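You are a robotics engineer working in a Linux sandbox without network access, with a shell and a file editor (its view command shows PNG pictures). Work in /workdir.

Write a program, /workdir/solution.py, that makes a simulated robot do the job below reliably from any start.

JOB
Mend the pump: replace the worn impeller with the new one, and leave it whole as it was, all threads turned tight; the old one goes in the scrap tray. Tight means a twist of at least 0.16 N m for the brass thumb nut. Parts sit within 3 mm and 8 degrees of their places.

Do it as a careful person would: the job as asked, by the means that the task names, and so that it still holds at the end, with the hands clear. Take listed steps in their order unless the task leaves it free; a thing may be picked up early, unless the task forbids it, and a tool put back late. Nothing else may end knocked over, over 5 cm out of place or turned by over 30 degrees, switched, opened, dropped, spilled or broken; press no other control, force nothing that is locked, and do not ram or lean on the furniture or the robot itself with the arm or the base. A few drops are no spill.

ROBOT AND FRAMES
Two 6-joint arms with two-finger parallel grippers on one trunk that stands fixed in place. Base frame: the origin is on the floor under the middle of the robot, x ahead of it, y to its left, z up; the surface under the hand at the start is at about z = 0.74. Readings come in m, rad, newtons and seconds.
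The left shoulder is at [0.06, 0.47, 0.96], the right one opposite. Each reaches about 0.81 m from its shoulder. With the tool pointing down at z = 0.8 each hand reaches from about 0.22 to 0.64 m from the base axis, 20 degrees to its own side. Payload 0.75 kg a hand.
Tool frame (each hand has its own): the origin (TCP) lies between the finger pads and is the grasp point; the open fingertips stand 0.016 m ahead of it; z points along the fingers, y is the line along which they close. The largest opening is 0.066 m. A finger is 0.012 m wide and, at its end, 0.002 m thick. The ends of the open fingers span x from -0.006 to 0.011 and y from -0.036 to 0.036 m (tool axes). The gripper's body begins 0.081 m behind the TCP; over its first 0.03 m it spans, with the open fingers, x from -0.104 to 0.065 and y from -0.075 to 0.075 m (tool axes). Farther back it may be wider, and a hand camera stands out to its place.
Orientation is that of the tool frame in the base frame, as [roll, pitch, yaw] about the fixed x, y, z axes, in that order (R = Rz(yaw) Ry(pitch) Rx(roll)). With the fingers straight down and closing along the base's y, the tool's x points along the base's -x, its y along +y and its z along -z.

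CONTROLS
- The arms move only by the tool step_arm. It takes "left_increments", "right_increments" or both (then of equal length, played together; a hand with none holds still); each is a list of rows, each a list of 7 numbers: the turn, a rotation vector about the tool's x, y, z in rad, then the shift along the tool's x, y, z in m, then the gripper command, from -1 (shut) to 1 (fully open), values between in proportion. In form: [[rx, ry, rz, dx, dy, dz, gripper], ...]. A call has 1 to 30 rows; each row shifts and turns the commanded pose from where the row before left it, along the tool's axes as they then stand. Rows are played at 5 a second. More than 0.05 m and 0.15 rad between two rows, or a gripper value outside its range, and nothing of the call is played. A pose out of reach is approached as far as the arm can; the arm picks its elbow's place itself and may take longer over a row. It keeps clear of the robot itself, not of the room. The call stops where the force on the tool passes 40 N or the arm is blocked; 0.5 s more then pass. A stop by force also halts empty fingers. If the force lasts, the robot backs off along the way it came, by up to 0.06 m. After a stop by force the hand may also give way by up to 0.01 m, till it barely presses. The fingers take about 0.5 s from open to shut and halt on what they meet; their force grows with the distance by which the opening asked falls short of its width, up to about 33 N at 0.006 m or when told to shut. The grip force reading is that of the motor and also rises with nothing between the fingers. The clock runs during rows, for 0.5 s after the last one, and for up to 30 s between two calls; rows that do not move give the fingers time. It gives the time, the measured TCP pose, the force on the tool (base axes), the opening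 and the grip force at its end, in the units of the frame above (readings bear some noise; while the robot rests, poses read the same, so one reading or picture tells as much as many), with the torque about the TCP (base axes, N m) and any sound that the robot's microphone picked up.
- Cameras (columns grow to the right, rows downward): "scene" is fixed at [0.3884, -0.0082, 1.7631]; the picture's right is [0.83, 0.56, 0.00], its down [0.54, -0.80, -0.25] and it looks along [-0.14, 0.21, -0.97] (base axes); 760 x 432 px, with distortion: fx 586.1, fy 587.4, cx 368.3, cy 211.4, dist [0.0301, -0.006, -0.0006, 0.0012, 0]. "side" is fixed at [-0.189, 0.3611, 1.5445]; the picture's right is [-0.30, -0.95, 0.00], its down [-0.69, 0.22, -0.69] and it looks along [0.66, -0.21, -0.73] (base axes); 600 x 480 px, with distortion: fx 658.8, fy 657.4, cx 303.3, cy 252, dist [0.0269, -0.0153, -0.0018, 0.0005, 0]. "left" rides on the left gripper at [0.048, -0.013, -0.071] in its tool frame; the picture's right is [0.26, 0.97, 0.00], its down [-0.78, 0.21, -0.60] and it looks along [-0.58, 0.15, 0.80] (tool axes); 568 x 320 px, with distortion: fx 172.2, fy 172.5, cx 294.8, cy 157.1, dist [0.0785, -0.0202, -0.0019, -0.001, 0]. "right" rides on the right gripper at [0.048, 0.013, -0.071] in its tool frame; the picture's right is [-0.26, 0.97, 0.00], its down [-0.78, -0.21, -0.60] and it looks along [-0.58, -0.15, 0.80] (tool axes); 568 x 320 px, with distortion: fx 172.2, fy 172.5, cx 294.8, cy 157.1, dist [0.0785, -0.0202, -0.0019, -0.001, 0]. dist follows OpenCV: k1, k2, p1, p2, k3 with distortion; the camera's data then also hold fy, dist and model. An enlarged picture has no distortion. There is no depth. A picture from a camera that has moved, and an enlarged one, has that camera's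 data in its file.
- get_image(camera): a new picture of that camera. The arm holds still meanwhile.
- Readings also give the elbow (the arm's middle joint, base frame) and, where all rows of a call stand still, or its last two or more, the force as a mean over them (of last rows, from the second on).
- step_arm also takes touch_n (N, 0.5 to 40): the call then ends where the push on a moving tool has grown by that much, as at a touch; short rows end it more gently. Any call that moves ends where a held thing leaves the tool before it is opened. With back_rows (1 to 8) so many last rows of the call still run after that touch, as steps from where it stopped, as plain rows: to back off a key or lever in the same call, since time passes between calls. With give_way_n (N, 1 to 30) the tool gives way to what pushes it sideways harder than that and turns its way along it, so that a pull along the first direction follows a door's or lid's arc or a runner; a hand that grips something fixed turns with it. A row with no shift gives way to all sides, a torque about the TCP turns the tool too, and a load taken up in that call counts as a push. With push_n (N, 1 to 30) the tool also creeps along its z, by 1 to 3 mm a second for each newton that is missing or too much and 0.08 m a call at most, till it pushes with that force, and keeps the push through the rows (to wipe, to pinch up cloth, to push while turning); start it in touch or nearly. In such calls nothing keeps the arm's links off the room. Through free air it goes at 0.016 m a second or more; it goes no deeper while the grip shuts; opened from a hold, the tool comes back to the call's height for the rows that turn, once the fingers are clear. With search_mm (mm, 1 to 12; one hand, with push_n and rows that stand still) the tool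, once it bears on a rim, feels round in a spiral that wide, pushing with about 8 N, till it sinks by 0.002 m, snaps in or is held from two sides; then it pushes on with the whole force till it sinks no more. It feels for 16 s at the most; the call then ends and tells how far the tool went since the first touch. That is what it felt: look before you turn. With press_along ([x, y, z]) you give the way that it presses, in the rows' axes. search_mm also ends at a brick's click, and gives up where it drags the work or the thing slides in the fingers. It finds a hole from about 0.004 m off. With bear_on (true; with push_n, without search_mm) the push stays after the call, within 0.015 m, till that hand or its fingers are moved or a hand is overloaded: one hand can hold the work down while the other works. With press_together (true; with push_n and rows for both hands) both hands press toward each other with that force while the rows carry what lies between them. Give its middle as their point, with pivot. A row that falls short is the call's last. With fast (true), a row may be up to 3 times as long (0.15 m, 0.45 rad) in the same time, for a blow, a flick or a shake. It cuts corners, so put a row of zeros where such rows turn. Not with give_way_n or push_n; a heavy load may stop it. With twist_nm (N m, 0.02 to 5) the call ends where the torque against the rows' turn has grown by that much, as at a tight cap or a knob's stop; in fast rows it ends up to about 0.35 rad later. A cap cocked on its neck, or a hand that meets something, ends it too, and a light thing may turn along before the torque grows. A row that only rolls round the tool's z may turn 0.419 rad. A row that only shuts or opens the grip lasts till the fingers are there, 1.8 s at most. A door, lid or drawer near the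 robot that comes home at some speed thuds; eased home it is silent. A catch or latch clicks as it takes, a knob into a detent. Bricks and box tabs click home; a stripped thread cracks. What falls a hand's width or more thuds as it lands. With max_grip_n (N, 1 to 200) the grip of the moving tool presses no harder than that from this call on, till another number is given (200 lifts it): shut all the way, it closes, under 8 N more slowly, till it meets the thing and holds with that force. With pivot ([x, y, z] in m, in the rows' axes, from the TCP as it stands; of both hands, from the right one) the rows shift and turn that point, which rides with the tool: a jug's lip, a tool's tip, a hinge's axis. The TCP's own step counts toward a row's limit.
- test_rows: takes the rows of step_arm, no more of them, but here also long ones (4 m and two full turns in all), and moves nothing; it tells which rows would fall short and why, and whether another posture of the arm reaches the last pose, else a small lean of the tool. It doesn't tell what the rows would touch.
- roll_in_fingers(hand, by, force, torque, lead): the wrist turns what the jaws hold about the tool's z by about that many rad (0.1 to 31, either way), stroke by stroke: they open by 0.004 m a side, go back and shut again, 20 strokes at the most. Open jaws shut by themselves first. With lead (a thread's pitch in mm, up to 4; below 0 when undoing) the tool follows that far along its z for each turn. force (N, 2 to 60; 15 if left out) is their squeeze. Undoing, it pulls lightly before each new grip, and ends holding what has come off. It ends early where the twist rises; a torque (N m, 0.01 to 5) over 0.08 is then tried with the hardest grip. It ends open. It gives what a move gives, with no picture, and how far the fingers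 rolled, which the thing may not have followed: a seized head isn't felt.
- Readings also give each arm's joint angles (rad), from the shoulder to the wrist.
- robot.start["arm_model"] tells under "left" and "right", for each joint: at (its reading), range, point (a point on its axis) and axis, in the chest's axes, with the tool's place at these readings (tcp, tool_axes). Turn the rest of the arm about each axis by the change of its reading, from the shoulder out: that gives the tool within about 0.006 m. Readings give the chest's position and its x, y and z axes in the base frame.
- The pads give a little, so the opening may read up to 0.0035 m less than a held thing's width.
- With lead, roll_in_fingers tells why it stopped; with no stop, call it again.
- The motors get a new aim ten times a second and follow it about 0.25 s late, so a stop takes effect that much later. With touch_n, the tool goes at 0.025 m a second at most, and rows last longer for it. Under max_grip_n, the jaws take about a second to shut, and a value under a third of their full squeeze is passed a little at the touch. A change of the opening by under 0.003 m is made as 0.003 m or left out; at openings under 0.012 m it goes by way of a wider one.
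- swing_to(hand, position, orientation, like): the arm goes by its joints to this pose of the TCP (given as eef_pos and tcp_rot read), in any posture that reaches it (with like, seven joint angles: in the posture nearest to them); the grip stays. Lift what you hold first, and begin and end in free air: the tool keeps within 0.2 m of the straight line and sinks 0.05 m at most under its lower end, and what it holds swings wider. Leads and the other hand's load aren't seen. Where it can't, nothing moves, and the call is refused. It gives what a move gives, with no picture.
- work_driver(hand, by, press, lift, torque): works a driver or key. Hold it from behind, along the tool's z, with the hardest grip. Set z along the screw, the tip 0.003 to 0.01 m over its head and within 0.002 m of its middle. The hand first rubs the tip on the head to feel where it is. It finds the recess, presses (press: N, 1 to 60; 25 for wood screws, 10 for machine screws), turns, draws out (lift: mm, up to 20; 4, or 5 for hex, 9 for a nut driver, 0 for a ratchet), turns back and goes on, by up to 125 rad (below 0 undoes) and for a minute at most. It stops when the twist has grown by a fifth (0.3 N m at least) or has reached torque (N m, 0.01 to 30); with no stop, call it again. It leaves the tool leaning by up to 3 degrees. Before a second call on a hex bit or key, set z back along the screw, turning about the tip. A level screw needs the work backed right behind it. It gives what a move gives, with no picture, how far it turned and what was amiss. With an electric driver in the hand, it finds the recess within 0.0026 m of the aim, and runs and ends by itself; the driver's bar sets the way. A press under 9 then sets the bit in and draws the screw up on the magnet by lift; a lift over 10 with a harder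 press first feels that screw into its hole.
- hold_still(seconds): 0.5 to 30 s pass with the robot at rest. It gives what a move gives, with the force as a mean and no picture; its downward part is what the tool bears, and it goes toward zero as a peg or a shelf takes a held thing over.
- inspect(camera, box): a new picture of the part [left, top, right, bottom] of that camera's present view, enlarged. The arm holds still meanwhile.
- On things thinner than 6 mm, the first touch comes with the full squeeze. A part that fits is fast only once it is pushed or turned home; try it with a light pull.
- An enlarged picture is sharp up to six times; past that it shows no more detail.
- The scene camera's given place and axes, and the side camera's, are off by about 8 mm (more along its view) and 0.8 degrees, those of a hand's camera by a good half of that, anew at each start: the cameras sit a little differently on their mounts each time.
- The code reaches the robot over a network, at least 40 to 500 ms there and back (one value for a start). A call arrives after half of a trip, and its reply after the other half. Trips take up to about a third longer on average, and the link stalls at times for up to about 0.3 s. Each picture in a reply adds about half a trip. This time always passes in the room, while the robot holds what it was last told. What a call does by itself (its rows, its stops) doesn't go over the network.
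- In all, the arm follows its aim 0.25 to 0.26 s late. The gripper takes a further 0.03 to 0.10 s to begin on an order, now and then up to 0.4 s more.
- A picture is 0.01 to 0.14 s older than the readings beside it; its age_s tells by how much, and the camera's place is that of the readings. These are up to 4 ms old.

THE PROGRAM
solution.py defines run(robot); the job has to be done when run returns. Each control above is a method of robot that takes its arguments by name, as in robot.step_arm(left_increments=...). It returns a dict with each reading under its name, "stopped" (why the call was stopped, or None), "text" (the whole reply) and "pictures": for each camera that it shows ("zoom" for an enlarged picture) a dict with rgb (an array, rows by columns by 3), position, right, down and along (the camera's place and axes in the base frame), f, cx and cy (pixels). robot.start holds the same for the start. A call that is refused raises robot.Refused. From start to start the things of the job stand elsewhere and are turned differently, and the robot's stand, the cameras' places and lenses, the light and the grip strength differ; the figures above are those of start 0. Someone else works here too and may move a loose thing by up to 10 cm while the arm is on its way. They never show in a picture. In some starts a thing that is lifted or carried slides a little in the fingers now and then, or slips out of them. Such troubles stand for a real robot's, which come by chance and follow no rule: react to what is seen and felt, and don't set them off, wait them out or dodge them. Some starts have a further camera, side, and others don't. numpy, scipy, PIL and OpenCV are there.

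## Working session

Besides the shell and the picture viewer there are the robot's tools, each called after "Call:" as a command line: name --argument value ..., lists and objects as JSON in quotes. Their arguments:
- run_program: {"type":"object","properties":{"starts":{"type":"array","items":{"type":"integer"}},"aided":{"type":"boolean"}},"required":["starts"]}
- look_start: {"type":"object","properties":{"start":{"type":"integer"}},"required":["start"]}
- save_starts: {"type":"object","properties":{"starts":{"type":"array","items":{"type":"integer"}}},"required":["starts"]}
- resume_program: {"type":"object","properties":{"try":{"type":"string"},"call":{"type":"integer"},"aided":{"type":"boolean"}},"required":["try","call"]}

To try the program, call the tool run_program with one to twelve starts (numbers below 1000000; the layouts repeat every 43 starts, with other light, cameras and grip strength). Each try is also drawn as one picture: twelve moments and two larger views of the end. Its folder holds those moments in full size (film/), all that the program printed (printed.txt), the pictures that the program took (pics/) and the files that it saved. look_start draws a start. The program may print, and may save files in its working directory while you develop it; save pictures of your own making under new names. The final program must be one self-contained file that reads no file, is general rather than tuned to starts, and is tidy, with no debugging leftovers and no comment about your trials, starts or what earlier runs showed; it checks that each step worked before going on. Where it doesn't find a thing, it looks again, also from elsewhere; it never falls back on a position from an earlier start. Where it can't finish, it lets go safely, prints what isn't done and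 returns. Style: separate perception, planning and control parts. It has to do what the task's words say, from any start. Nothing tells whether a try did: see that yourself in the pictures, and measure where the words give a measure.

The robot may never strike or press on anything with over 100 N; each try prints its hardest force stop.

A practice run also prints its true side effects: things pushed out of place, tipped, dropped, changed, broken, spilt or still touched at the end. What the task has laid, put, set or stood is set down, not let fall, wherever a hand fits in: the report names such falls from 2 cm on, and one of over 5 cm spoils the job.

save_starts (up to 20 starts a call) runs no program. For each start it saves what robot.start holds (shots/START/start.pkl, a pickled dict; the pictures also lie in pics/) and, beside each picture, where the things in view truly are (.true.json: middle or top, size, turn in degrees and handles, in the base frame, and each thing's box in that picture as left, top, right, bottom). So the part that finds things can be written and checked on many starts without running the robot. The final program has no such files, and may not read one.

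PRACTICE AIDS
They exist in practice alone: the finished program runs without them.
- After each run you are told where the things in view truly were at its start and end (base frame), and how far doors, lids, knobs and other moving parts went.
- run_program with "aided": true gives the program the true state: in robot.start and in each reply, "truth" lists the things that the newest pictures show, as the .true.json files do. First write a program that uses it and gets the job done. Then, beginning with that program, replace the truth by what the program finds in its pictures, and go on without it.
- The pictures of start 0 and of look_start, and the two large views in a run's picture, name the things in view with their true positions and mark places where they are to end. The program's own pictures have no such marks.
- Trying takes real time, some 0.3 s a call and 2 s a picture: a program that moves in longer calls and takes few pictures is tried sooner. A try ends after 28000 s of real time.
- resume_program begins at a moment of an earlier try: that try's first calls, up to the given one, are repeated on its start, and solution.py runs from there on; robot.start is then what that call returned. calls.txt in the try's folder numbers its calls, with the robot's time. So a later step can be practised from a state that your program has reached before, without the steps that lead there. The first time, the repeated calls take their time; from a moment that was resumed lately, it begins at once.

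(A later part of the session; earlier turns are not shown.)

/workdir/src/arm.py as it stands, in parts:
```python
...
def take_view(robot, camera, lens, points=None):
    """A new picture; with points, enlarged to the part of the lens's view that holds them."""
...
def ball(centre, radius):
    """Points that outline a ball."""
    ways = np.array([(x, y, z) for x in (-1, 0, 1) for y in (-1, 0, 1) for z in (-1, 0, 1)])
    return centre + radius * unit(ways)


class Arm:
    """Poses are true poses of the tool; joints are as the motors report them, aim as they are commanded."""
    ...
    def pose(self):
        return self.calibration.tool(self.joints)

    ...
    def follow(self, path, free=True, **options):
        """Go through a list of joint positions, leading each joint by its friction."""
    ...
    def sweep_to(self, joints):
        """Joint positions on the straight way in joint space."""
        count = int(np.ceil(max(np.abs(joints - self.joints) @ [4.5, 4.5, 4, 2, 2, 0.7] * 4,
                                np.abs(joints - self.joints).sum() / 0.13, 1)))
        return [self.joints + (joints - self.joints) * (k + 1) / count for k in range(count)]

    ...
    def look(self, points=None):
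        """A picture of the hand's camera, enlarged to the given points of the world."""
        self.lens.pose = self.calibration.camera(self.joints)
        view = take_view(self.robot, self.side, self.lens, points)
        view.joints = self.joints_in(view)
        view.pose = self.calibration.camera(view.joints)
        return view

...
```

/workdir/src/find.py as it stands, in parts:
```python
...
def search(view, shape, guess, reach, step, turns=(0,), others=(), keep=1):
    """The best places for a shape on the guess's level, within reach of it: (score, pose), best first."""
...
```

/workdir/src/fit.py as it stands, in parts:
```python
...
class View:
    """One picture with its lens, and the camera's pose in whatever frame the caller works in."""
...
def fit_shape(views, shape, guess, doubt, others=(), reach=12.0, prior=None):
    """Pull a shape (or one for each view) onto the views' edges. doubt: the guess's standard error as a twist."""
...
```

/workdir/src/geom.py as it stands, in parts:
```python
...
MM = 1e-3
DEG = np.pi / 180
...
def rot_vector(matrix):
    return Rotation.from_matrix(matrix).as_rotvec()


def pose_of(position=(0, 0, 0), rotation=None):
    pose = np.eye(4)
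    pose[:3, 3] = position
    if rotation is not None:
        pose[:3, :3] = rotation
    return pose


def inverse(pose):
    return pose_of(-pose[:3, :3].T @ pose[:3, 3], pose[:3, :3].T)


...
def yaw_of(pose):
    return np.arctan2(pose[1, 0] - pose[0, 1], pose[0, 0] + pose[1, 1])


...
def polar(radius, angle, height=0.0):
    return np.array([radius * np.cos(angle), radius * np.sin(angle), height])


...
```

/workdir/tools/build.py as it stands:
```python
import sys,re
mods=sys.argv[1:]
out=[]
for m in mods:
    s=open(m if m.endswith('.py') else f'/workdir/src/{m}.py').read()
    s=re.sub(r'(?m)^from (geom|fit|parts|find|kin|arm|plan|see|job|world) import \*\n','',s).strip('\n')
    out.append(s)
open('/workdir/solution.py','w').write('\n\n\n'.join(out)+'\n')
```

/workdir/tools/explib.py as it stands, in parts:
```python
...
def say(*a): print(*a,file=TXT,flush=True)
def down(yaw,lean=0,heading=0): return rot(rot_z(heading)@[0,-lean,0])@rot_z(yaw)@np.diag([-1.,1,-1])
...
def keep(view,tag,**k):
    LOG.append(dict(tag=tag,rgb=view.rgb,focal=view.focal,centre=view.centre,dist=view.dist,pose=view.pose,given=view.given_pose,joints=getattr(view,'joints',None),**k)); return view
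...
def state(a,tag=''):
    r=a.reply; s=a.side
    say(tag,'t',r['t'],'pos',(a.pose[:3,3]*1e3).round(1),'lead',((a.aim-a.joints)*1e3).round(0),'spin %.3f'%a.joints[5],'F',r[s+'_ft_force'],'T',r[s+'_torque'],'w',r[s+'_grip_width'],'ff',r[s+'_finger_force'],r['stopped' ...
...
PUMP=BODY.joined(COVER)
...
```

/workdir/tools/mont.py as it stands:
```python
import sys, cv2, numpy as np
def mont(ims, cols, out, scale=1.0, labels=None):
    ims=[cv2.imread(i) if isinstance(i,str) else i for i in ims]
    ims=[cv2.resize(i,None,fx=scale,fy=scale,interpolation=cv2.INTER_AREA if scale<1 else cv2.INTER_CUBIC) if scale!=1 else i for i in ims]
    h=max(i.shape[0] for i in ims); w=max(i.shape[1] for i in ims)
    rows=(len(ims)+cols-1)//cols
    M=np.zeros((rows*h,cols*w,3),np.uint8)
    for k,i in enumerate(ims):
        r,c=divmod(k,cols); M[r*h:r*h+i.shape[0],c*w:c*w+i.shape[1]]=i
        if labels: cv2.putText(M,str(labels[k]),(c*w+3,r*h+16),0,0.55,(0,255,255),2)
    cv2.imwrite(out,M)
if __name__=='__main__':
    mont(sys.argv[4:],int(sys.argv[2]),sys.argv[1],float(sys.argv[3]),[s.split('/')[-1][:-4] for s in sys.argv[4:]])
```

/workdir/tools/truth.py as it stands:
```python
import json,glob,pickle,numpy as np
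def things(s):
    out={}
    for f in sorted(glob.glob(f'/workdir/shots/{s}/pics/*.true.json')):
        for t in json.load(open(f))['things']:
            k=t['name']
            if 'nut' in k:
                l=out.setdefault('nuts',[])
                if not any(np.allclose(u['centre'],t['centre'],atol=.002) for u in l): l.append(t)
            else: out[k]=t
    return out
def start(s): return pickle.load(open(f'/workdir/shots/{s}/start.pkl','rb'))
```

```bash
cd /workdir && cut -c1-230 runs/019_start7/log.txt | sed 's/lead \[[^]]*\]//'
```

```text
top support 0.6 138 [0.33 1.37 0.78 0.08 0.34 0.06] sd [0.19 0.19 0.46 0.34 0.29 4.97]
pre support 0.61 148 [0.08 0.42 0.17 0.05 0.16 0.02] sd [0.16 0.14 0.27 0.25 0.25 4.96]
  grasp miss [-0.43 -0.98 -0.06 -0.47  0.31 -0.05]
gripped t 1271.4 pos [272.7 276.2 779.2]  spin 0.004 F [0.0, 2.8, -0.3] T [-0.11, -0.07, 0.04] w 0.0216 ff 33.5 
held support 0.6 122 [ 0.53 -0.09 -0.02  0.31 -0.1  -0.  ] sd [0.18 0.16 0.31 0.3  0.29 2.98]
  G [  3.84   0.21  38.13  -0.53   0.6  -42.89]
held support 0.63 121 [-0.06 -0.   -0.43  0.06 -0.1   0.  ] sd [0.17 0.18 0.3  0.29 0.31 1.99]
base support 0.76 607 [ 1.36 -0.39  0.36 -0.06  0.19  0.09] sd [0.06 0.07 0.15 0.08 0.08 0.08]
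  align [-1.76  0.07  0.1  -0.38 -0.13 -0.19]
held support 0.62 123 [ 0.13 -0.06 -0.2  -0.12 -0.51  0.  ] sd [0.17 0.18 0.3  0.29 0.31 1.99]
base support 0.77 612 [ 0.28  0.17 -0.21  0.04 -0.    0.  ] sd [0.06 0.06 0.14 0.08 0.08 0.08]
  align [ 0.49 -0.07 -0.61 -0.52 -1.13 -0.36]
held support 0.63 121 [-0.01  0.14 -0.19 -0.21  0.06 -0.  ] sd [0.17 0.18 0.3  0.29 0.32 1.99]
base support 0.77 613 [-0.03  0.05  0.1  -0.05  0.02  0.02] sd [0.06 0.06 0.14 0.08 0.08 0.08]
  align [ 0.3  -0.04 -0.    0.06 -0.3   0.07]
  sink aim 20.0 z 18.1 [-0.1   1.29 -0.15  0.07  0.06] [1.7, -4.3, 5.3] [0.24, 0.16, 0.02] 0.0216 
  sink aim 18.0 z 17.9 [-0.02  1.04 -0.04 -0.2   0.07] [-5.6, 7.9, 0.7] [-0.11, 0.02, 0.01] 0.0216 
  sink aim 16.0 z 13.5 [-0.62  0.47  0.62  0.34 -0.02] [-8.3, 10.6, -1.3] [-0.27, -0.33, -0.03] 0.0216 
  sink aim 14.0 z 13.5 [-0.57  0.32  0.17 -0.07  0.03] [8.7, -12.1, -1.6] [0.49, 0.22, 0.07] 0.0216 
  sink aim 12.0 z 13.4 [-0.35  0.13 -0.15  0.11  0.05] [1.2, -2.7, 13.9] [0.51, 0.22, 0.06] 0.0216 
  sink aim 10.0 z 13.3 [-0.21  0.05 -0.07 -0.1   0.05] [-1.2, 1.8, 16.4] [0.18, 0.42, 0.07] 0.0216 
in support 0.56 121 [ 0.28  0.04  0.12  0.22 -0.87  0.01] sd [0.17 0.18 0.3  0.29 0.32 1.99]
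nut at [  0.15   0.12  13.45  -0.43  -0.66 110.23] (0.874, -47.0, 0)
stroke 0 w0 21.6 turned 315 Tt 0.07 t 1336.4 pos [355.4 148.9 895.5]  spin -2.734 F [11.0, -15.6, -2.5] T [0.47, 0.22, 0.06] w 0.0216 ff 32.9 
      (0.874, -2.0, 0)
stroke 1 w0 21.6 turned 315 Tt 0.02 t 1366.4 pos [355.1 148.7 893.6]  spin -2.723 F [8.7, -11.5, -0.6] T [0.6, 0.05, 0.02] w 0.0216 ff 33.0 
      (0.873, 44.0, 0)
stroke 2 w0 21.6 turned 315 Tt 0.05 t 1400.0 pos [355.2 148.8 892.7]  spin -2.721 F [7.8, -12.5, -2.6] T [0.34, 0.23, 0.05] w 0.0216 ff 32.7 
      (0.872, 88.0, 0)
stroke 3 w0 21.6 turned 315 Tt 0.05 t 1427.3 pos [355.6 148.6 891.5]  spin -2.731 F [5.6, -8.7, -6.7] T [0.02, 0.0, 0.05] w 0.0216 ff 32.7 
      (0.871, 134.0, 0)
stroke 4 w0 21.6 turned 314 Tt -0.01 t 1459.0 pos [355.  148.7 891.5]  spin -2.719 F [7.2, -11.6, -7.2] T [-0.15, -0.02, -0.01] w 0.0216 ff 32.7 
      (0.87, 179.0, 0)
stroke 5 w0 21.6 turned 315 Tt -0.01 t 1490.3 pos [354.2 149.5 887.2]  spin -2.728 F [10.3, -13.7, -7.5] T [-0.03, -0.19, -0.01] w 0.0216 ff 33.0 
      (0.869, -136.0, 0)
stroke 6 w0 21.6 turned 288 Tt -0.21 t 1520.7 pos [354.5 147.5 888.1]  spin -2.271 F [2.9, -2.7, 2.2] T [0.21, 0.24, -0.21] w 0.0216 ff 32.7 stopped in row 9 (left hand): the torque grew by the 
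      (0.868, -66.0, 0)
   | stopped in row 9 (left hand): the torque grew by the amount asked; the commanded pose is now the measured one
step Tt 0.19 t 1522.2 pos [354.5 147.5 888.1]  spin -2.284 F [-3.0, 2.4, 0.6] T [-0.14, -0.3, 0.19] w 0.0216 ff 32.8 
      (0.868, -66.0, 0)
step Tt 0.29 t 1523.8 pos [354.6 147.7 888.2]  spin -2.330 F [3.7, -5.9, 3.9] T [0.37, 0.15, 0.29] w 0.0216 ff 32.9 
      (0.868, -69.0, 0)
step Tt 0.39 t 1525.3 pos [354.7 147.8 888.2]  spin -2.374 F [1.3, -1.8, 3.2] T [0.05, 0.34, 0.39] w 0.0216 ff 33.0 
      (0.868, -71.0, 0)
   truth [('new impel', [0.379, 0.1, 0.861], -91.0, 0), ('black pum', [0.375, 0.1, 0.872], -90.0, 0), ('brass thu', [0.357, 0.147, 0.868], -71.0, 0), ('brass thu', [0.271, 0.339, 0.756], 171.0, 0), ('brass thu', [0.271, 0.397, 0.7
top support 0.6 137 [-0.36  0.91  0.94  0.05  0.3   0.05] sd [0.18 0.2  0.45 0.36 0.28 4.97]
pre support 0.62 148 [ 0.12  0.29  0.39 -0.1   0.16  0.12] sd [0.16 0.14 0.27 0.26 0.24 4.96]
  grasp miss [ 0.03 -0.74 -0.88 -0.01 -0.25 -0.01]
gripped t 1552.9 pos [273.9 336.9 778.4]  spin 0.020 F [-0.1, -1.1, 0.1] T [0.22, 0.25, -0.01] w 0.0216 ff 33.0 
held support 0.61 123 [ 0.03 -0.41  0.02 -0.31  0.34  0.  ] sd [0.18 0.16 0.31 0.32 0.28 2.98]
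  G [  4.32  -0.18  37.07   0.38   0.97 -32.04]
held support 0.63 123 [-0.03  0.12 -0.22  0.14 -0.03  0.  ] sd [0.18 0.17 0.29 0.29 0.31 1.99]
base support 0.71 962 [ 1.58 -0.22  0.03  0.11 -0.03 -0.03] sd [0.06 0.04 0.12 0.1  0.07 0.1 ]
  align [-1.23  1.49  0.69  0.33 -0.08  0.2 ]
held support 0.62 124 [ 0.27 -0.1  -0.34 -0.35 -0.47 -0.  ] sd [0.17 0.17 0.3  0.29 0.3  1.99]
base support 0.71 956 [ 0.19 -0.14  0.05  0.03 -0.01  0.02] sd [0.06 0.04 0.12 0.1  0.07 0.1 ]
  align [-0.15 -0.02  0.66 -0.31 -0.87  0.28]
held support 0.61 123 [ 0.24 -0.06  0.1   0.   -0.03 -0.  ] sd [0.17 0.17 0.29 0.29 0.31 1.99]
base support 0.71 950 [-0.13  0.19 -0.01  0.02  0.03 -0.03] sd [0.06 0.04 0.12 0.1  0.07 0.1 ]
  align [ 0.72  0.1   0.76  0.34 -0.4  -0.23]
  sink aim 20.0 z 20.7 [-0.68  0.83  0.2   0.2   0.18] [11.5, -13.6, -0.1] [0.3, 0.2, 0.0] 0.0216 
  sink aim 18.0 z 15.8 [-0.48  0.54  0.04  0.12  0.08] [-4.0, 5.6, 1.3] [0.09, 0.1, 0.06] 0.0216 
  sink aim 16.0 z 14.1 [-0.31  0.16  0.07  0.19 -0.03] [-10.2, 11.3, -1.0] [-0.04, -0.22, 0.04] 0.0216 
  sink aim 14.0 z 14.2 [-0.45  0.01  0.12  0.09 -0.02] [12.7, -12.4, -2.3] [-0.02, 0.16, -0.03] 0.0216 
  sink aim 12.0 z 13.9 [-0.13  0.05 -0.27 -0.01  0.19] [2.9, -4.5, 11.9] [0.4, 0.09, 0.04] 0.0216 
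  sink aim 10.0 z 13.9 [ 0.12 -0.04 -0.17 -0.28 -0.09] [6.9, -6.9, 17.6] [0.25, 0.52, 0.07] 0.0216 
in support 0.57 124 [ 0.2   0.02  0.   -0.09 -0.6   0.  ] sd [0.17 0.17 0.3  0.29 0.31 1.99]
nut at [  0.31  -0.09  13.87  -1.06  -0.64 112.55] (0.874, -45.0, 0)
stroke 0 w0 21.6 turned 314 Tt 0.05 t 1626.2 pos [429.2 101.6 894.6]  spin -2.737 F [-12.7, 11.8, -1.2] T [-0.48, -0.25, 0.06] w 0.0216 ff 33.1 
      (0.874, 1.0, 0)
stroke 1 w0 21.6 turned 315 Tt 0.04 t 1656.6 pos [427.7 102.1 893. ]  spin -2.738 F [14.6, -18.7, -1.8] T [0.28, 0.34, 0.04] w 0.0214 ff 33.0 
      (0.873, 46.0, 0)
stroke 2 w0 21.6 turned 315 Tt 0.06 t 1683.0 pos [430.  101.5 894. ]  spin -2.729 F [13.3, -15.5, -0.8] T [0.5, 0.17, 0.06] w 0.0216 ff 33.1 
      (0.872, 91.0, 0)
stroke 3 w0 21.6 turned 315 Tt 0.03 t 1715.1 pos [429.3 101.2 891.2]  spin -2.730 F [8.1, -10.1, -3.0] T [0.23, -0.17, 0.03] w 0.0216 ff 32.7 
      (0.871, 136.0, 0)
stroke 4 w0 21.6 turned 315 Tt 0.04 t 1744.5 pos [427.9 101.9 890.7]  spin -2.739 F [8.0, -9.2, -7.1] T [-0.03, -0.19, 0.04] w 0.0216 ff 32.8 
      (0.87, -179.0, 0)
stroke 5 w0 21.6 turned 315 Tt 0.06 t 1773.8 pos [428.7 101.8 887.8]  spin -2.731 F [11.4, -15.2, -2.3] T [0.18, -0.06, 0.06] w 0.0216 ff 33.2 
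      (0.869, -134.0, 0)
stroke 6 w0 21.6 turned 294 Tt -0.25 t 1806.2 pos [429.2 100.4 888. ]  spin -2.375 F [3.0, -2.3, 1.8] T [0.15, 0.07, -0.25] w 0.0216 ff 33.2 stopped in row 9 (left hand): the torque grew by the 
      (0.868, -69.0, 0)
   | stopped in row 9 (left hand): the torque grew by the amount asked; the commanded pose is now the measured one
step Tt 0.27 t 1807.7 pos [429.4 100.4 888. ]  spin -2.376 F [5.1, -6.4, 3.5] T [0.44, 0.2, 0.27] w 0.0216 ff 32.8 
      (0.868, -69.0, 0)
step Tt 0.38 t 1809.2 pos [429.5 100.6 888.1]  spin -2.422 F [-1.8, 2.6, 0.0] T [-0.24, 0.01, 0.38] w 0.0216 ff 32.5 
      (0.868, -70.0, 0)
   truth [('new impel', [0.379, 0.1, 0.861], -91.0, 0), ('black pum', [0.375, 0.1, 0.872], -90.0, 0), ('brass thu', [0.357, 0.147, 0.868], -71.0, 0), ('brass thu', [0.431, 0.1, 0.868], -70.0, 0), ('brass thu', [0.271, 0.397, 0.756
top support 0.6 138 [-0.24  0.86  0.79 -0.06  0.32  0.06] sd [0.19 0.2  0.47 0.37 0.27 4.97]
pre support 0.64 149 [-0.26  0.64  0.55 -0.01  0.12  0.01] sd [0.17 0.13 0.27 0.26 0.24 4.96]
  grasp miss [-0.04 -2.63 -1.09 -0.34 -0.21  0.14]
gripped t 1840.8 pos [274.1 394.7 778.2]  spin 0.021 F [0.8, -0.3, 2.1] T [0.16, 0.19, -0.08] w 0.0216 ff 33.3 
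held support 0.64 122 [ 0.43 -0.31 -0.28 -0.33  0.35  0.  ] sd [0.19 0.16 0.31 0.33 0.28 2.98]
  G [  4.24  -0.06  36.99   0.2    0.95 -19.08]
held support 0.58 123 [ 0.17 -0.21 -0.45 -0.37  0.    0.  ] sd [0.17 0.17 0.29 0.28 0.31 1.99]
base support 0.64 836 [ 1.52 -0.36 -0.69  0.15  0.11  0.08] sd [0.06 0.06 0.14 0.11 0.09 0.1 ]
  align [-2.25 -0.39  0.86 -0.36 -0.04 -0.07]
held support 0.57 123 [-0.02 -0.16  0.06 -0.2   0.01  0.  ] sd [0.17 0.17 0.29 0.27 0.31 1.99]
base support 0.63 840 [ 0.02  0.25  0.05  0.08  0.05 -0.01] sd [0.06 0.06 0.14 0.11 0.09 0.1 ]
  align [-1.28 -0.19 -0.17  0.06 -0.25 -0.06]
held support 0.56 123 [ 0.43  0.23 -0.25  0.39  0.06 -0.  ] sd [0.17 0.18 0.29 0.28 0.32 1.99]
base support 0.64 844 [0.17 0.03 0.09 0.02 0.02 0.02] sd [0.05 0.06 0.13 0.11 0.09 0.1 ]
  align [-1.38  0.99 -2.08  0.96 -0.11 -0.4 ]
  sink aim 20.0 z 19.0 [-1.04  0.18  0.24 -0.03 -0.26] [12.0, -19.2, -0.8] [0.3, 0.1, 0.05] 0.0216 
  sink aim 18.0 z 18.5 [-0.78  0.37  0.08 -0.06 -0.01] [-0.7, -0.7, 4.1] [0.21, 0.17, -0.02] 0.0216 
  sink aim 16.0 z 14.8 [-0.64  0.29  0.09 -0.07  0.03] [1.6, -2.9, 6.9] [0.21, 0.23, 0.02] 0.0216 
  sink aim 14.0 z 14.8 [-0.72  0.12  0.09  0.34 -0.11] [-11.6, 16.3, 0.9] [-0.23, -0.47, 0.01] 0.0216 
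  sink aim 12.0 z 14.6 [-0.43  0.06  0.14 -0.24  0.03] [4.7, -5.3, 15.7] [0.39, 0.52, 0.08] 0.0216 
in support 0.56 124 [ 0.35 -0.25 -0.33 -0.52 -0.87 -0.  ] sd [0.16 0.17 0.29 0.28 0.29 1.99]
nut at [ -0.01  -0.29  14.31  -0.94  -0.88 103.05] (0.874, -54.0, 0)
stroke 0 w0 21.6 turned 315 Tt 0.16 t 1934.0 pos [355.2  55.1 894. ]  spin -2.732 F [17.1, -20.9, -2.6] T [0.3, 0.24, 0.16] w 0.0216 ff 33.0 
      (0.874, -9.0, 0)
stroke 1 w0 21.6 turned 315 Tt 0.05 t 1969.5 pos [355.5  55.  893.8]  spin -2.739 F [9.8, -17.6, -2.9] T [0.36, 0.03, 0.05] w 0.0216 ff 32.9 
      (0.873, 36.0, 0)
stroke 2 w0 21.6 turned 315 Tt 0.05 t 1999.0 pos [354.5  55.6 891.5]  spin -2.735 F [6.8, -12.8, -2.5] T [0.02, -0.19, 0.05] w 0.0216 ff 32.8 
      (0.872, 81.0, 0)
stroke 3 w0 21.6 turned 315 Tt 0.13 t 2034.0 pos [355.3  54.8 891.7]  spin -2.734 F [10.3, -18.1, -1.9] T [0.28, 0.46, 0.13] w 0.0216 ff 33.1 
      (0.871, 126.0, 0)
stroke 4 w0 21.6 turned 315 Tt 0.05 t 2064.2 pos [356.2  54.6 890.7]  spin -2.735 F [2.5, -9.1, -7.6] T [-0.06, -0.2, 0.05] w 0.0216 ff 33.0 
      (0.87, 171.0, 0)
stroke 5 w0 21.6 turned 314 Tt 0.09 t 2095.2 pos [354.4  55.7 888.9]  spin -2.726 F [9.7, -17.6, -1.3] T [0.33, 0.41, 0.09] w 0.0216 ff 33.7 
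      (0.869, -143.0, 0)
stroke 6 w0 21.4 turned 299 Tt -0.28 t 2127.9 pos [356.7  53.7 888.8]  spin -2.452 F [0.3, 0.6, 0.1] T [-0.07, 0.05, -0.28] w 0.0214 ff 33.2 stopped in row 10 (left hand): the torque grew by the
      (0.868, -83.0, 0)
   | stopped in row 10 (left hand): the torque grew by the amount asked; the commanded pose is now the measured one
step Tt 0.35 t 2129.4 pos [356.8  53.7 888.8]  spin -2.453 F [4.4, -6.9, 2.7] T [0.28, 0.26, 0.35] w 0.0213 ff 33.1 
      (0.868, -83.0, 0)
   truth [('new impel', [0.379, 0.1, 0.861], -91.0, 0), ('black pum', [0.375, 0.1, 0.872], -90.0, 0), ('brass thu', [0.357, 0.147, 0.868], -71.0, 0), ('brass thu', [0.431, 0.1, 0.868], -70.0, 0), ('brass thu', [0.357, 0.053, 0.868
```

```bash
cd /workdir
python tools/mont.py tmp/m.png 4 0.5 $(for s in 0 1 2 3 4 5 6 8 10 17 18 21 28 29 33 41; do echo shots/$s/pics/000_scene.png; done); python - <<'E'
import sys; sys.path.insert(0,'tools')
from truth import *
for s in range(43):
    t=things(s); st=start(s); w=t.get('worn impeller') or t.get('black pump cover'); l=t.get('spa pump leaflet'); n=t.get('new impeller'); tr=t.get('scrap tray')
    print(s,'pump',w and w['centre'][:2],'new',n and n['centre'][:2],'tray',tr and tr['centre'][:2],'leaf',l and (l['centre'][:2],l['yaw'],l['size']),'side' in st['pictures'], np.round(st['left_eef_pos'],2),np.round(st['right_eef_pos'],2))
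E
```

```text
0 pump [0.268, 0.268] new [0.358, 0.352] tray [0.487, 0.063] leaf ([0.53, 0.417], -51.0, [0.42, 0.193, 0.265]) True [0.31 0.45 1.09] [0.29 0.   1.05]
1 pump [0.379, 0.15] new [0.533, 0.181] tray [0.389, -0.15] leaf None True [0.36 0.32 1.09] [ 0.28 -0.06  1.09]
2 pump [0.429, 0.1] new [0.493, -0.055] tray [0.439, -0.2] leaf ([0.623, 0.225], -87.0, [0.42, 0.193, 0.265]) True [0.33 0.14 1.05] [ 0.27 -0.09  1.1 ]
3 pump [0.379, -0.05] new [0.591, 0.139] tray [0.389, -0.35] leaf ([0.695, -0.163], -101.0, [0.42, 0.193, 0.265]) True [0.29 0.05 1.05] [ 0.31 -0.17  1.05]
4 pump [0.379, 0.0] new [0.28, 0.141] tray [0.389, -0.3] leaf ([0.704, -0.12], -93.0, [0.42, 0.193, 0.265]) True [0.26 0.12 1.08] [ 0.32 -0.16  1.05]
5 pump [0.429, 0.0] new [0.455, 0.153] tray [0.439, -0.3] leaf None True [0.28 0.09 1.07] [ 0.26 -0.12  1.1 ]
6 pump [0.429, 0.1] new [0.547, 0.23] tray [0.439, -0.2] leaf None True [0.31 0.16 1.11] [ 0.34 -0.11  1.05]
7 pump [0.379, 0.1] new [0.43, 0.262] tray [0.389, -0.2] leaf None True [0.29 0.2  1.15] [ 0.28 -0.07  1.05]
8 pump [0.379, 0.15] new [0.523, 0.222] tray [0.389, -0.15] leaf None True [0.32 0.27 1.14] [ 0.29 -0.05  1.05]
9 pump [0.379, 0.0] new [0.435, 0.16] tray [0.389, -0.3] leaf None True [0.26 0.12 1.1 ] [ 0.27 -0.11  1.1 ]
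10 pump [0.374, -0.05] new [0.568, 0.191] tray [0.389, -0.35] leaf ([0.584, -0.173], -94.0, [0.42, 0.193, 0.265]) True [0.28 0.07 1.09] [ 0.35 -0.23  1.05]
11 pump [0.379, 0.0] new [0.464, 0.134] tray [0.389, -0.3] leaf None True [0.27 0.1  1.11] [ 0.3  -0.19  1.1 ]
12 pump [0.379, 0.05] new [0.428, 0.276] tray [0.389, -0.25] leaf ([0.593, 0.114], -91.0, [0.42, 0.193, 0.265]) True [0.31 0.17 1.08] [ 0.33 -0.14  1.05]
13 pump [0.429, 0.15] new [0.523, 0.397] tray [0.439, -0.15] leaf None True [0.35 0.32 1.07] [ 0.29 -0.02  1.05]
14 pump [0.429, 0.05] new [0.437, 0.325] tray [0.439, -0.25] leaf None True [0.26 0.13 1.1 ] [ 0.27 -0.11  1.08]
15 pump [0.379, 0.05] new [0.398, 0.283] tray [0.389, -0.25] leaf ([0.645, -0.016], -82.0, [0.42, 0.193, 0.265]) True [0.31 0.16 1.05] [ 0.33 -0.12  1.05]
16 pump [0.379, 0.0] new [0.37, 0.143] tray [0.389, -0.3] leaf None True [0.28 0.08 1.07] [ 0.31 -0.18  1.1 ]
17 pump [0.379, -0.05] new [0.408, -0.185] tray [0.389, -0.35] leaf None True [0.29 0.02 1.05] [ 0.29 -0.2   1.15]
18 pump [0.379, -0.05] new [0.261, 0.086] tray [0.389, -0.35] leaf ([0.592, -0.006], -90.0, [0.42, 0.193, 0.265]) True [0.28 0.06 1.05] [ 0.3  -0.18  1.13]
19 pump [0.379, 0.05] new [0.442, 0.196] tray [0.389, -0.25] leaf ([0.685, -0.074], -87.0, [0.42, 0.193, 0.265]) True [0.26 0.13 1.11] [ 0.32 -0.14  1.05]
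20 pump [0.379, 0.1] new [0.395, 0.257] tray [0.389, -0.2] leaf ([0.572, 0.062], -88.0, [0.42, 0.193, 0.265]) True [0.37 0.27 1.05] [ 0.28 -0.08  1.05]
21 pump [0.379, 0.0] new [0.229, 0.04] tray [0.389, -0.3] leaf ([0.63, 0.056], -85.0, [0.42, 0.193, 0.265]) True [0.28 0.09 1.09] [ 0.32 -0.15  1.05]
22 pump [0.429, 0.05] new [0.403, 0.233] tray [0.439, -0.25] leaf ([0.66, 0.041], -81.0, [0.42, 0.193, 0.265]) True [0.32 0.14 1.05] [ 0.33 -0.14  1.05]
23 pump [0.379, -0.05] new [0.45, 0.107] tray [0.389, -0.35] leaf ([0.677, -0.094], -77.0, [0.42, 0.193, 0.265]) True [0.29 0.04 1.05] [ 0.39 -0.25  1.05]
24 pump [0.379, 0.15] new [0.498, 0.22] tray [0.389, -0.15] leaf None True [0.34 0.24 1.1 ] [ 0.29 -0.05  1.05]
25 pump [0.379, 0.15] new [0.514, 0.254] tray [0.389, -0.15] leaf None True [0.31 0.28 1.08] [ 0.29 -0.01  1.05]
26 pump [0.429, 0.05] new [0.594, 0.303] tray [0.439, -0.25] leaf ([0.704, 0.029], -93.0, [0.42, 0.193, 0.265]) True [0.36 0.21 1.05] [ 0.33 -0.13  1.05]
27 pump [0.429, 0.0] new [0.397, 0.152] tray [0.439, -0.3] leaf None True [0.34 0.11 1.05] [ 0.27 -0.1   1.08]
28 pump [0.379, 0.1] new [0.245, 0.108] tray [0.389, -0.2] leaf ([0.645, 0.177], -108.0, [0.42, 0.193, 0.265]) True [0.35 0.22 1.05] [ 0.29 -0.05  1.08]
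29 pump [0.379, -0.05] new [0.261, -0.04] tray [0.389, -0.35] leaf None True [0.29 0.04 1.05] [ 0.29 -0.2   1.1 ]
30 pump [0.379, 0.1] new [0.406, 0.308] tray [0.389, -0.2] leaf ([0.693, 0.097], -93.0, [0.42, 0.193, 0.265]) True [0.44 0.34 1.05] [ 0.28 -0.07  1.05]
31 pump [0.479, 0.15] new [0.529, 0.446] tray [0.489, -0.15] leaf None True [0.3  0.29 1.15] [ 0.29 -0.04  1.05]
32 pump [0.379, 0.05] new [0.513, 0.229] tray [0.389, -0.25] leaf ([0.595, -0.048], -85.0, [0.42, 0.193, 0.265]) True [0.3  0.19 1.09] [ 0.28 -0.09  1.09]
33 pump [0.429, 0.1] new [0.337, 0.259] tray [0.439, -0.2] leaf ([0.654, 0.168], -100.0, [0.42, 0.193, 0.265]) True [0.35 0.23 1.05] [ 0.28 -0.06  1.05]
34 pump [0.379, 0.0] new [0.349, 0.167] tray [0.389, -0.3] leaf None True [0.27 0.1  1.08] [ 0.31 -0.18  1.12]
35 pump [0.379, 0.15] new [0.447, 0.262] tray [0.389, -0.15] leaf None True [0.34 0.32 1.09] [ 0.29 -0.02  1.05]
36 pump [0.429, 0.1] new [0.55, 0.228] tray [0.439, -0.2] leaf None True [0.32 0.16 1.09] [ 0.28 -0.06  1.05]
37 pump [0.429, 0.1] new [0.538, 0.25] tray [0.439, -0.2] leaf None True [0.28 0.22 1.15] [ 0.34 -0.11  1.05]
38 pump [0.379, 0.05] new [0.353, 0.224] tray [0.389, -0.25] leaf None True [0.32 0.16 1.09] [ 0.28 -0.07  1.08]
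39 pump [0.379, 0.05] new [0.351, 0.183] tray [0.389, -0.25] leaf ([0.687, -0.033], -75.0, [0.42, 0.193, 0.265]) True [0.27 0.11 1.11] [ 0.34 -0.11  1.05]
40 pump [0.379, 0.1] new [0.315, 0.25] tray [0.389, -0.2] leaf ([0.586, -0.022], -93.0, [0.42, 0.193, 0.265]) True [0.36 0.31 1.11] [ 0.29 -0.04  1.05]
41 pump [0.429, 0.05] new [0.495, 0.218] tray [0.439, -0.25] leaf None True [0.31 0.17 1.05] [ 0.32 -0.14  1.05]
42 pump [0.379, 0.1] new [0.361, 0.266] tray [0.389, -0.2] leaf ([0.6, 0.034], -93.0, [0.42, 0.193, 0.265]) True [0.37 0.31 1.08] [ 0.28 -0.07  1.05]
```

View /workdir/tmp/m.png

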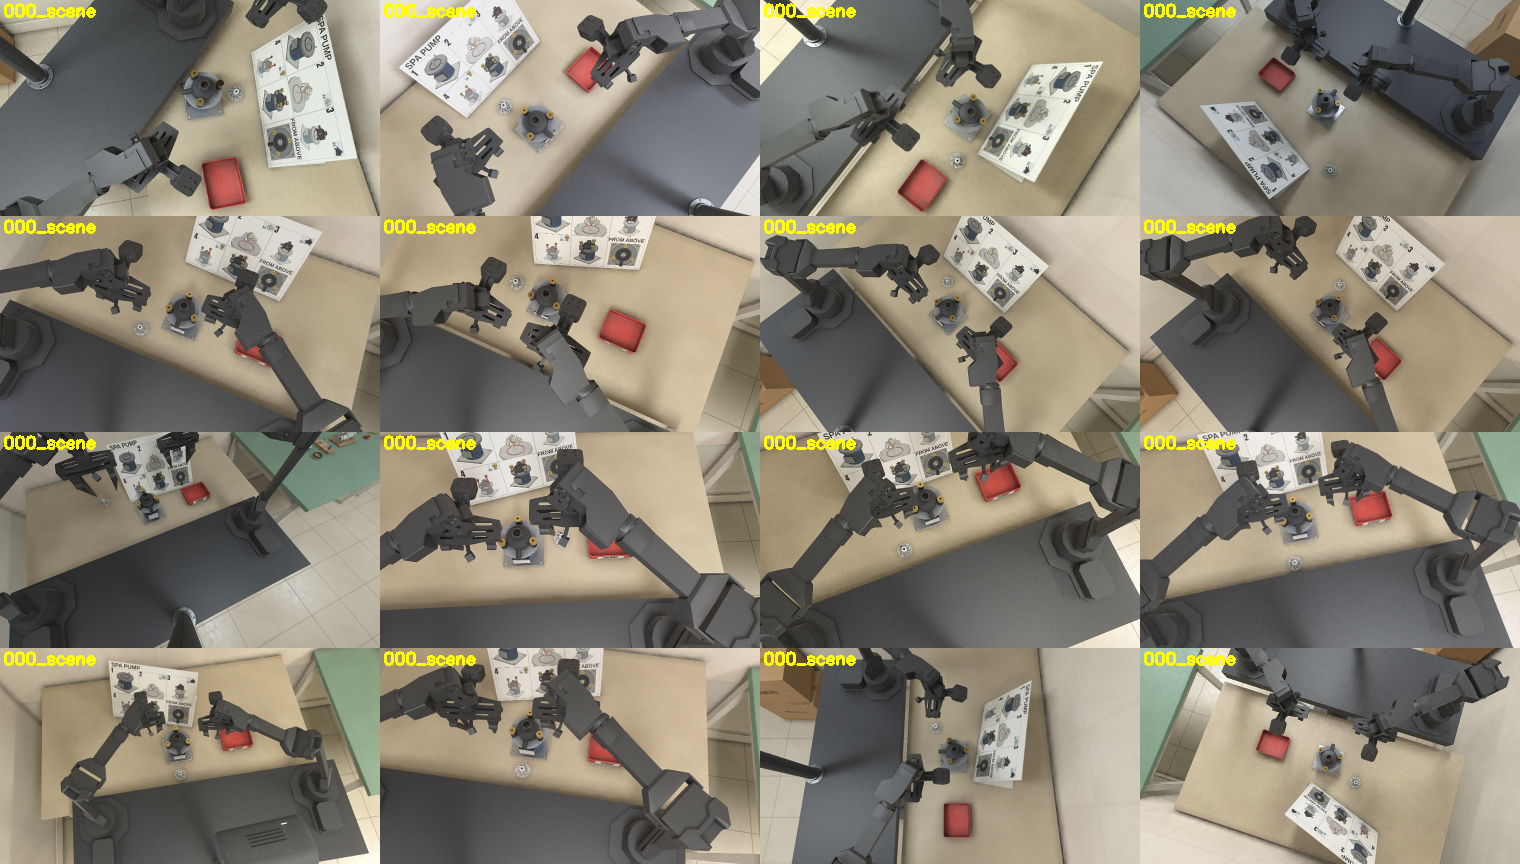

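```bash
cd /workdir && python tools/mont.py tmp/m.png 2 1.0 shots/2/pics/000_scene.png shots/3/pics/000_scene.png shots/33/pics/000_scene.png shots/0/pics/000_scene.png; python - <<'E'
import sys; sys.path.insert(0,'tools')
from truth import *
t=things(2)
for k,v in t.items(): print(k,v if k!='nuts' else v[0])
E
```

```text
new impeller {'name': 'new impeller', 'centre': [0.493, -0.055, 0.754], 'size': [0.056, 0.056, 0.028], 'yaw': 81.0, 'tilt': 0, 'foot_top_z': [0.74, 0.768], 'box': [381, 329, 415, 356]}
black pump cover {'name': 'black pump cover', 'centre': [0.424, 0.1, 0.872], 'size': [0.115, 0.134, 0.056], 'yaw': -90.0, 'tilt': 0, 'foot_top_z': [0.844, 0.9], 'box': [273, 239, 335, 292]}
nuts {'name': 'brass thumb nut', 'centre': [0.481, 0.1, 0.868], 'size': [0.024, 0.024, 0.033], 'yaw': -90.0, 'tilt': 0, 'foot_top_z': [0.852, 0.885], 'box': [243, 156, 258, 174]}
worn impeller {'name': 'worn impeller', 'centre': [0.429, 0.1, 0.861], 'size': [0.056, 0.056, 0.028], 'yaw': -90.0, 'tilt': 0, 'foot_top_z': [0.847, 0.875]}
pump scrap {'name': 'pump scrap', 'top': [0.439, -0.2, 0.744], 'size': [0.144, 0.114], 'yaw': -90.0}
spa pump leaflet {'name': 'spa pump leaflet', 'centre': [0.623, 0.225, 0.873], 'size': [0.42, 0.193, 0.265], 'yaw': -87.0, 'tilt': 0, 'foot_top_z': [0.74, 1.005], 'box': [230, 116, 441, 317]}
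scrap tray {'name': 'scrap tray', 'centre': [0.439, -0.2, 0.757], 'size': [0.15, 0.12, 0.035], 'yaw': -90.0, 'tilt': 0, 'foot_top_z': [0.74, 0.775], 'box': [392, 349, 510, 455]}
```

View /workdir/tmp/m.png

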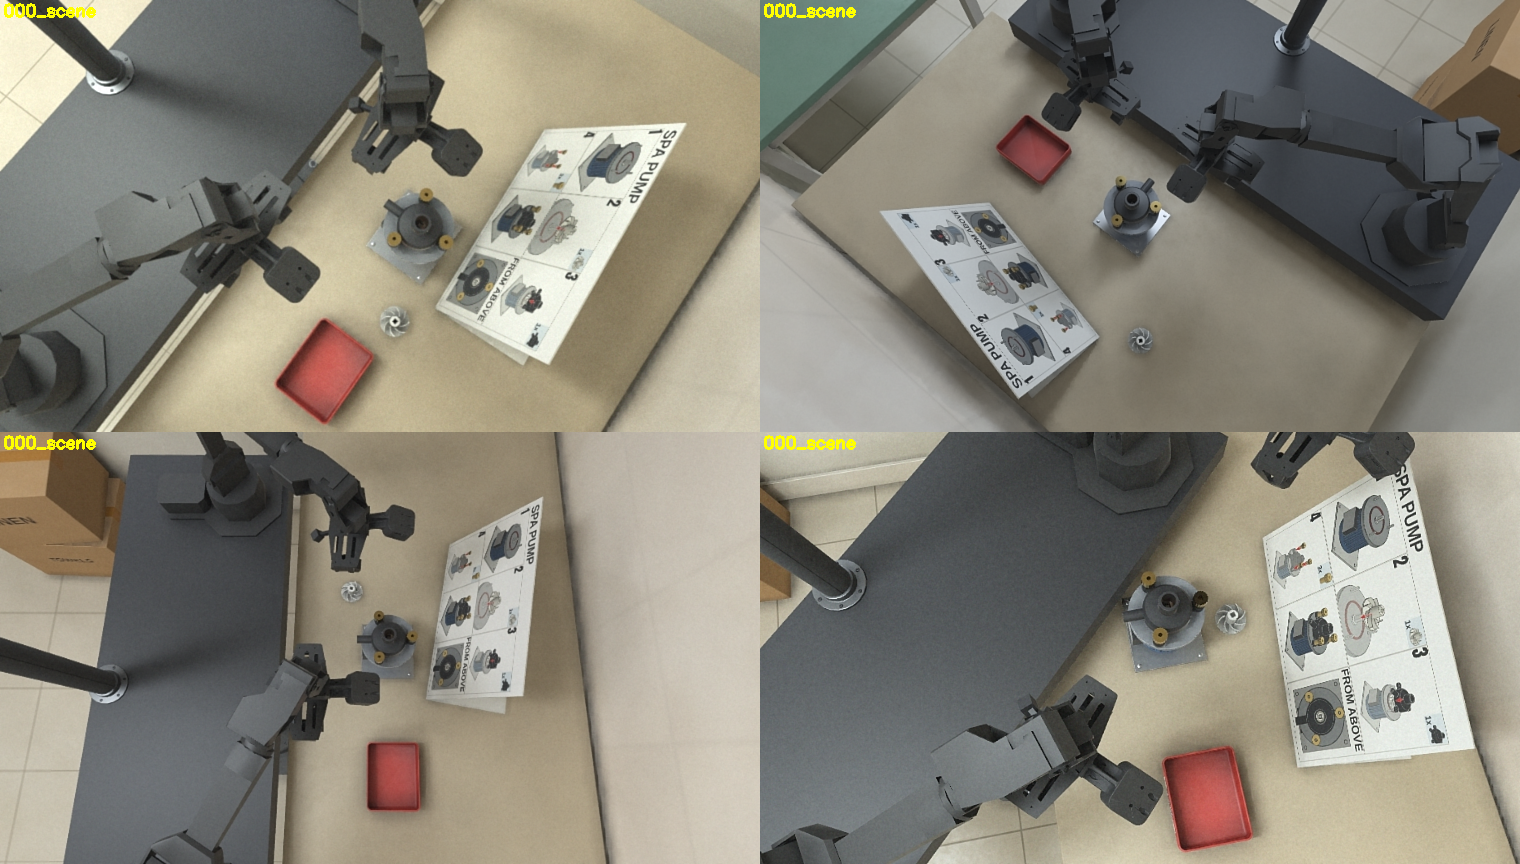

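```bash
cd /workdir && cat > tmp/e12.py <<'E'
import time
def stow(a):
    s=a.chain.signs[0]; h=s*25*DEG
    a.follow(a.sweep_to(a.chain.inverse(pose_of(a.chain.shoulder+polar(.22,h,.10),down(h)))))
def main(robot):
    L,R=Arm(robot,'left'),Arm(robot,'right'); stow(L); stow(R); state(L); state(R)
    for cam in ('scene','side'):
        if cam not in robot.start['pictures']: continue
        lens=View(robot.start['pictures'][cam]); r=robot.get_image(camera=cam); v=View(r['pictures'][cam]); keep(v,cam,truth=r['truth'])
        t0=time.process_time(); C=search(v,PUMP,pose_of([.38,0,.844]),.42,.008,np.arange(-90,91,15)*DEG,keep=3); say(cam,'search',round(time.process_time()-t0,1),[(round(s,2),P[:2,3].round(3),round(yaw_of(P)/DEG)) for s,P in C])
        P=C[0][1]; z=take_view(robot,cam,lens,ball(P[:3,3]-[0,0,.02],.11))
        s,P=search(z,PUMP,P,.012,.002,np.arange(-12,13,3)*DEG)[0]
        f=fit_shape([z],PUMP,P,[8*MM]*3+[1*DEG,1*DEG,3*DEG],reach=8); keep(z,cam+'zoom',fit=f.pose,support=f.support,info=f.information)
        say('  zoom',round(s,2),'support',round(f.support,2),f.pose[:3,3].round(4),(rot_vector(f.pose[:3,:3])/DEG).round(2),(np.sqrt(np.diag(np.linalg.inv(f.information)))*[1e3,1e3,1e3,57,57,57]).round(2))
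    for a in (L,R): keep(a.look(),a.side)
E
python tools/build.py geom fit parts find kin arm tools/explib.py tmp/e12.py
```

```text
(no output)
```

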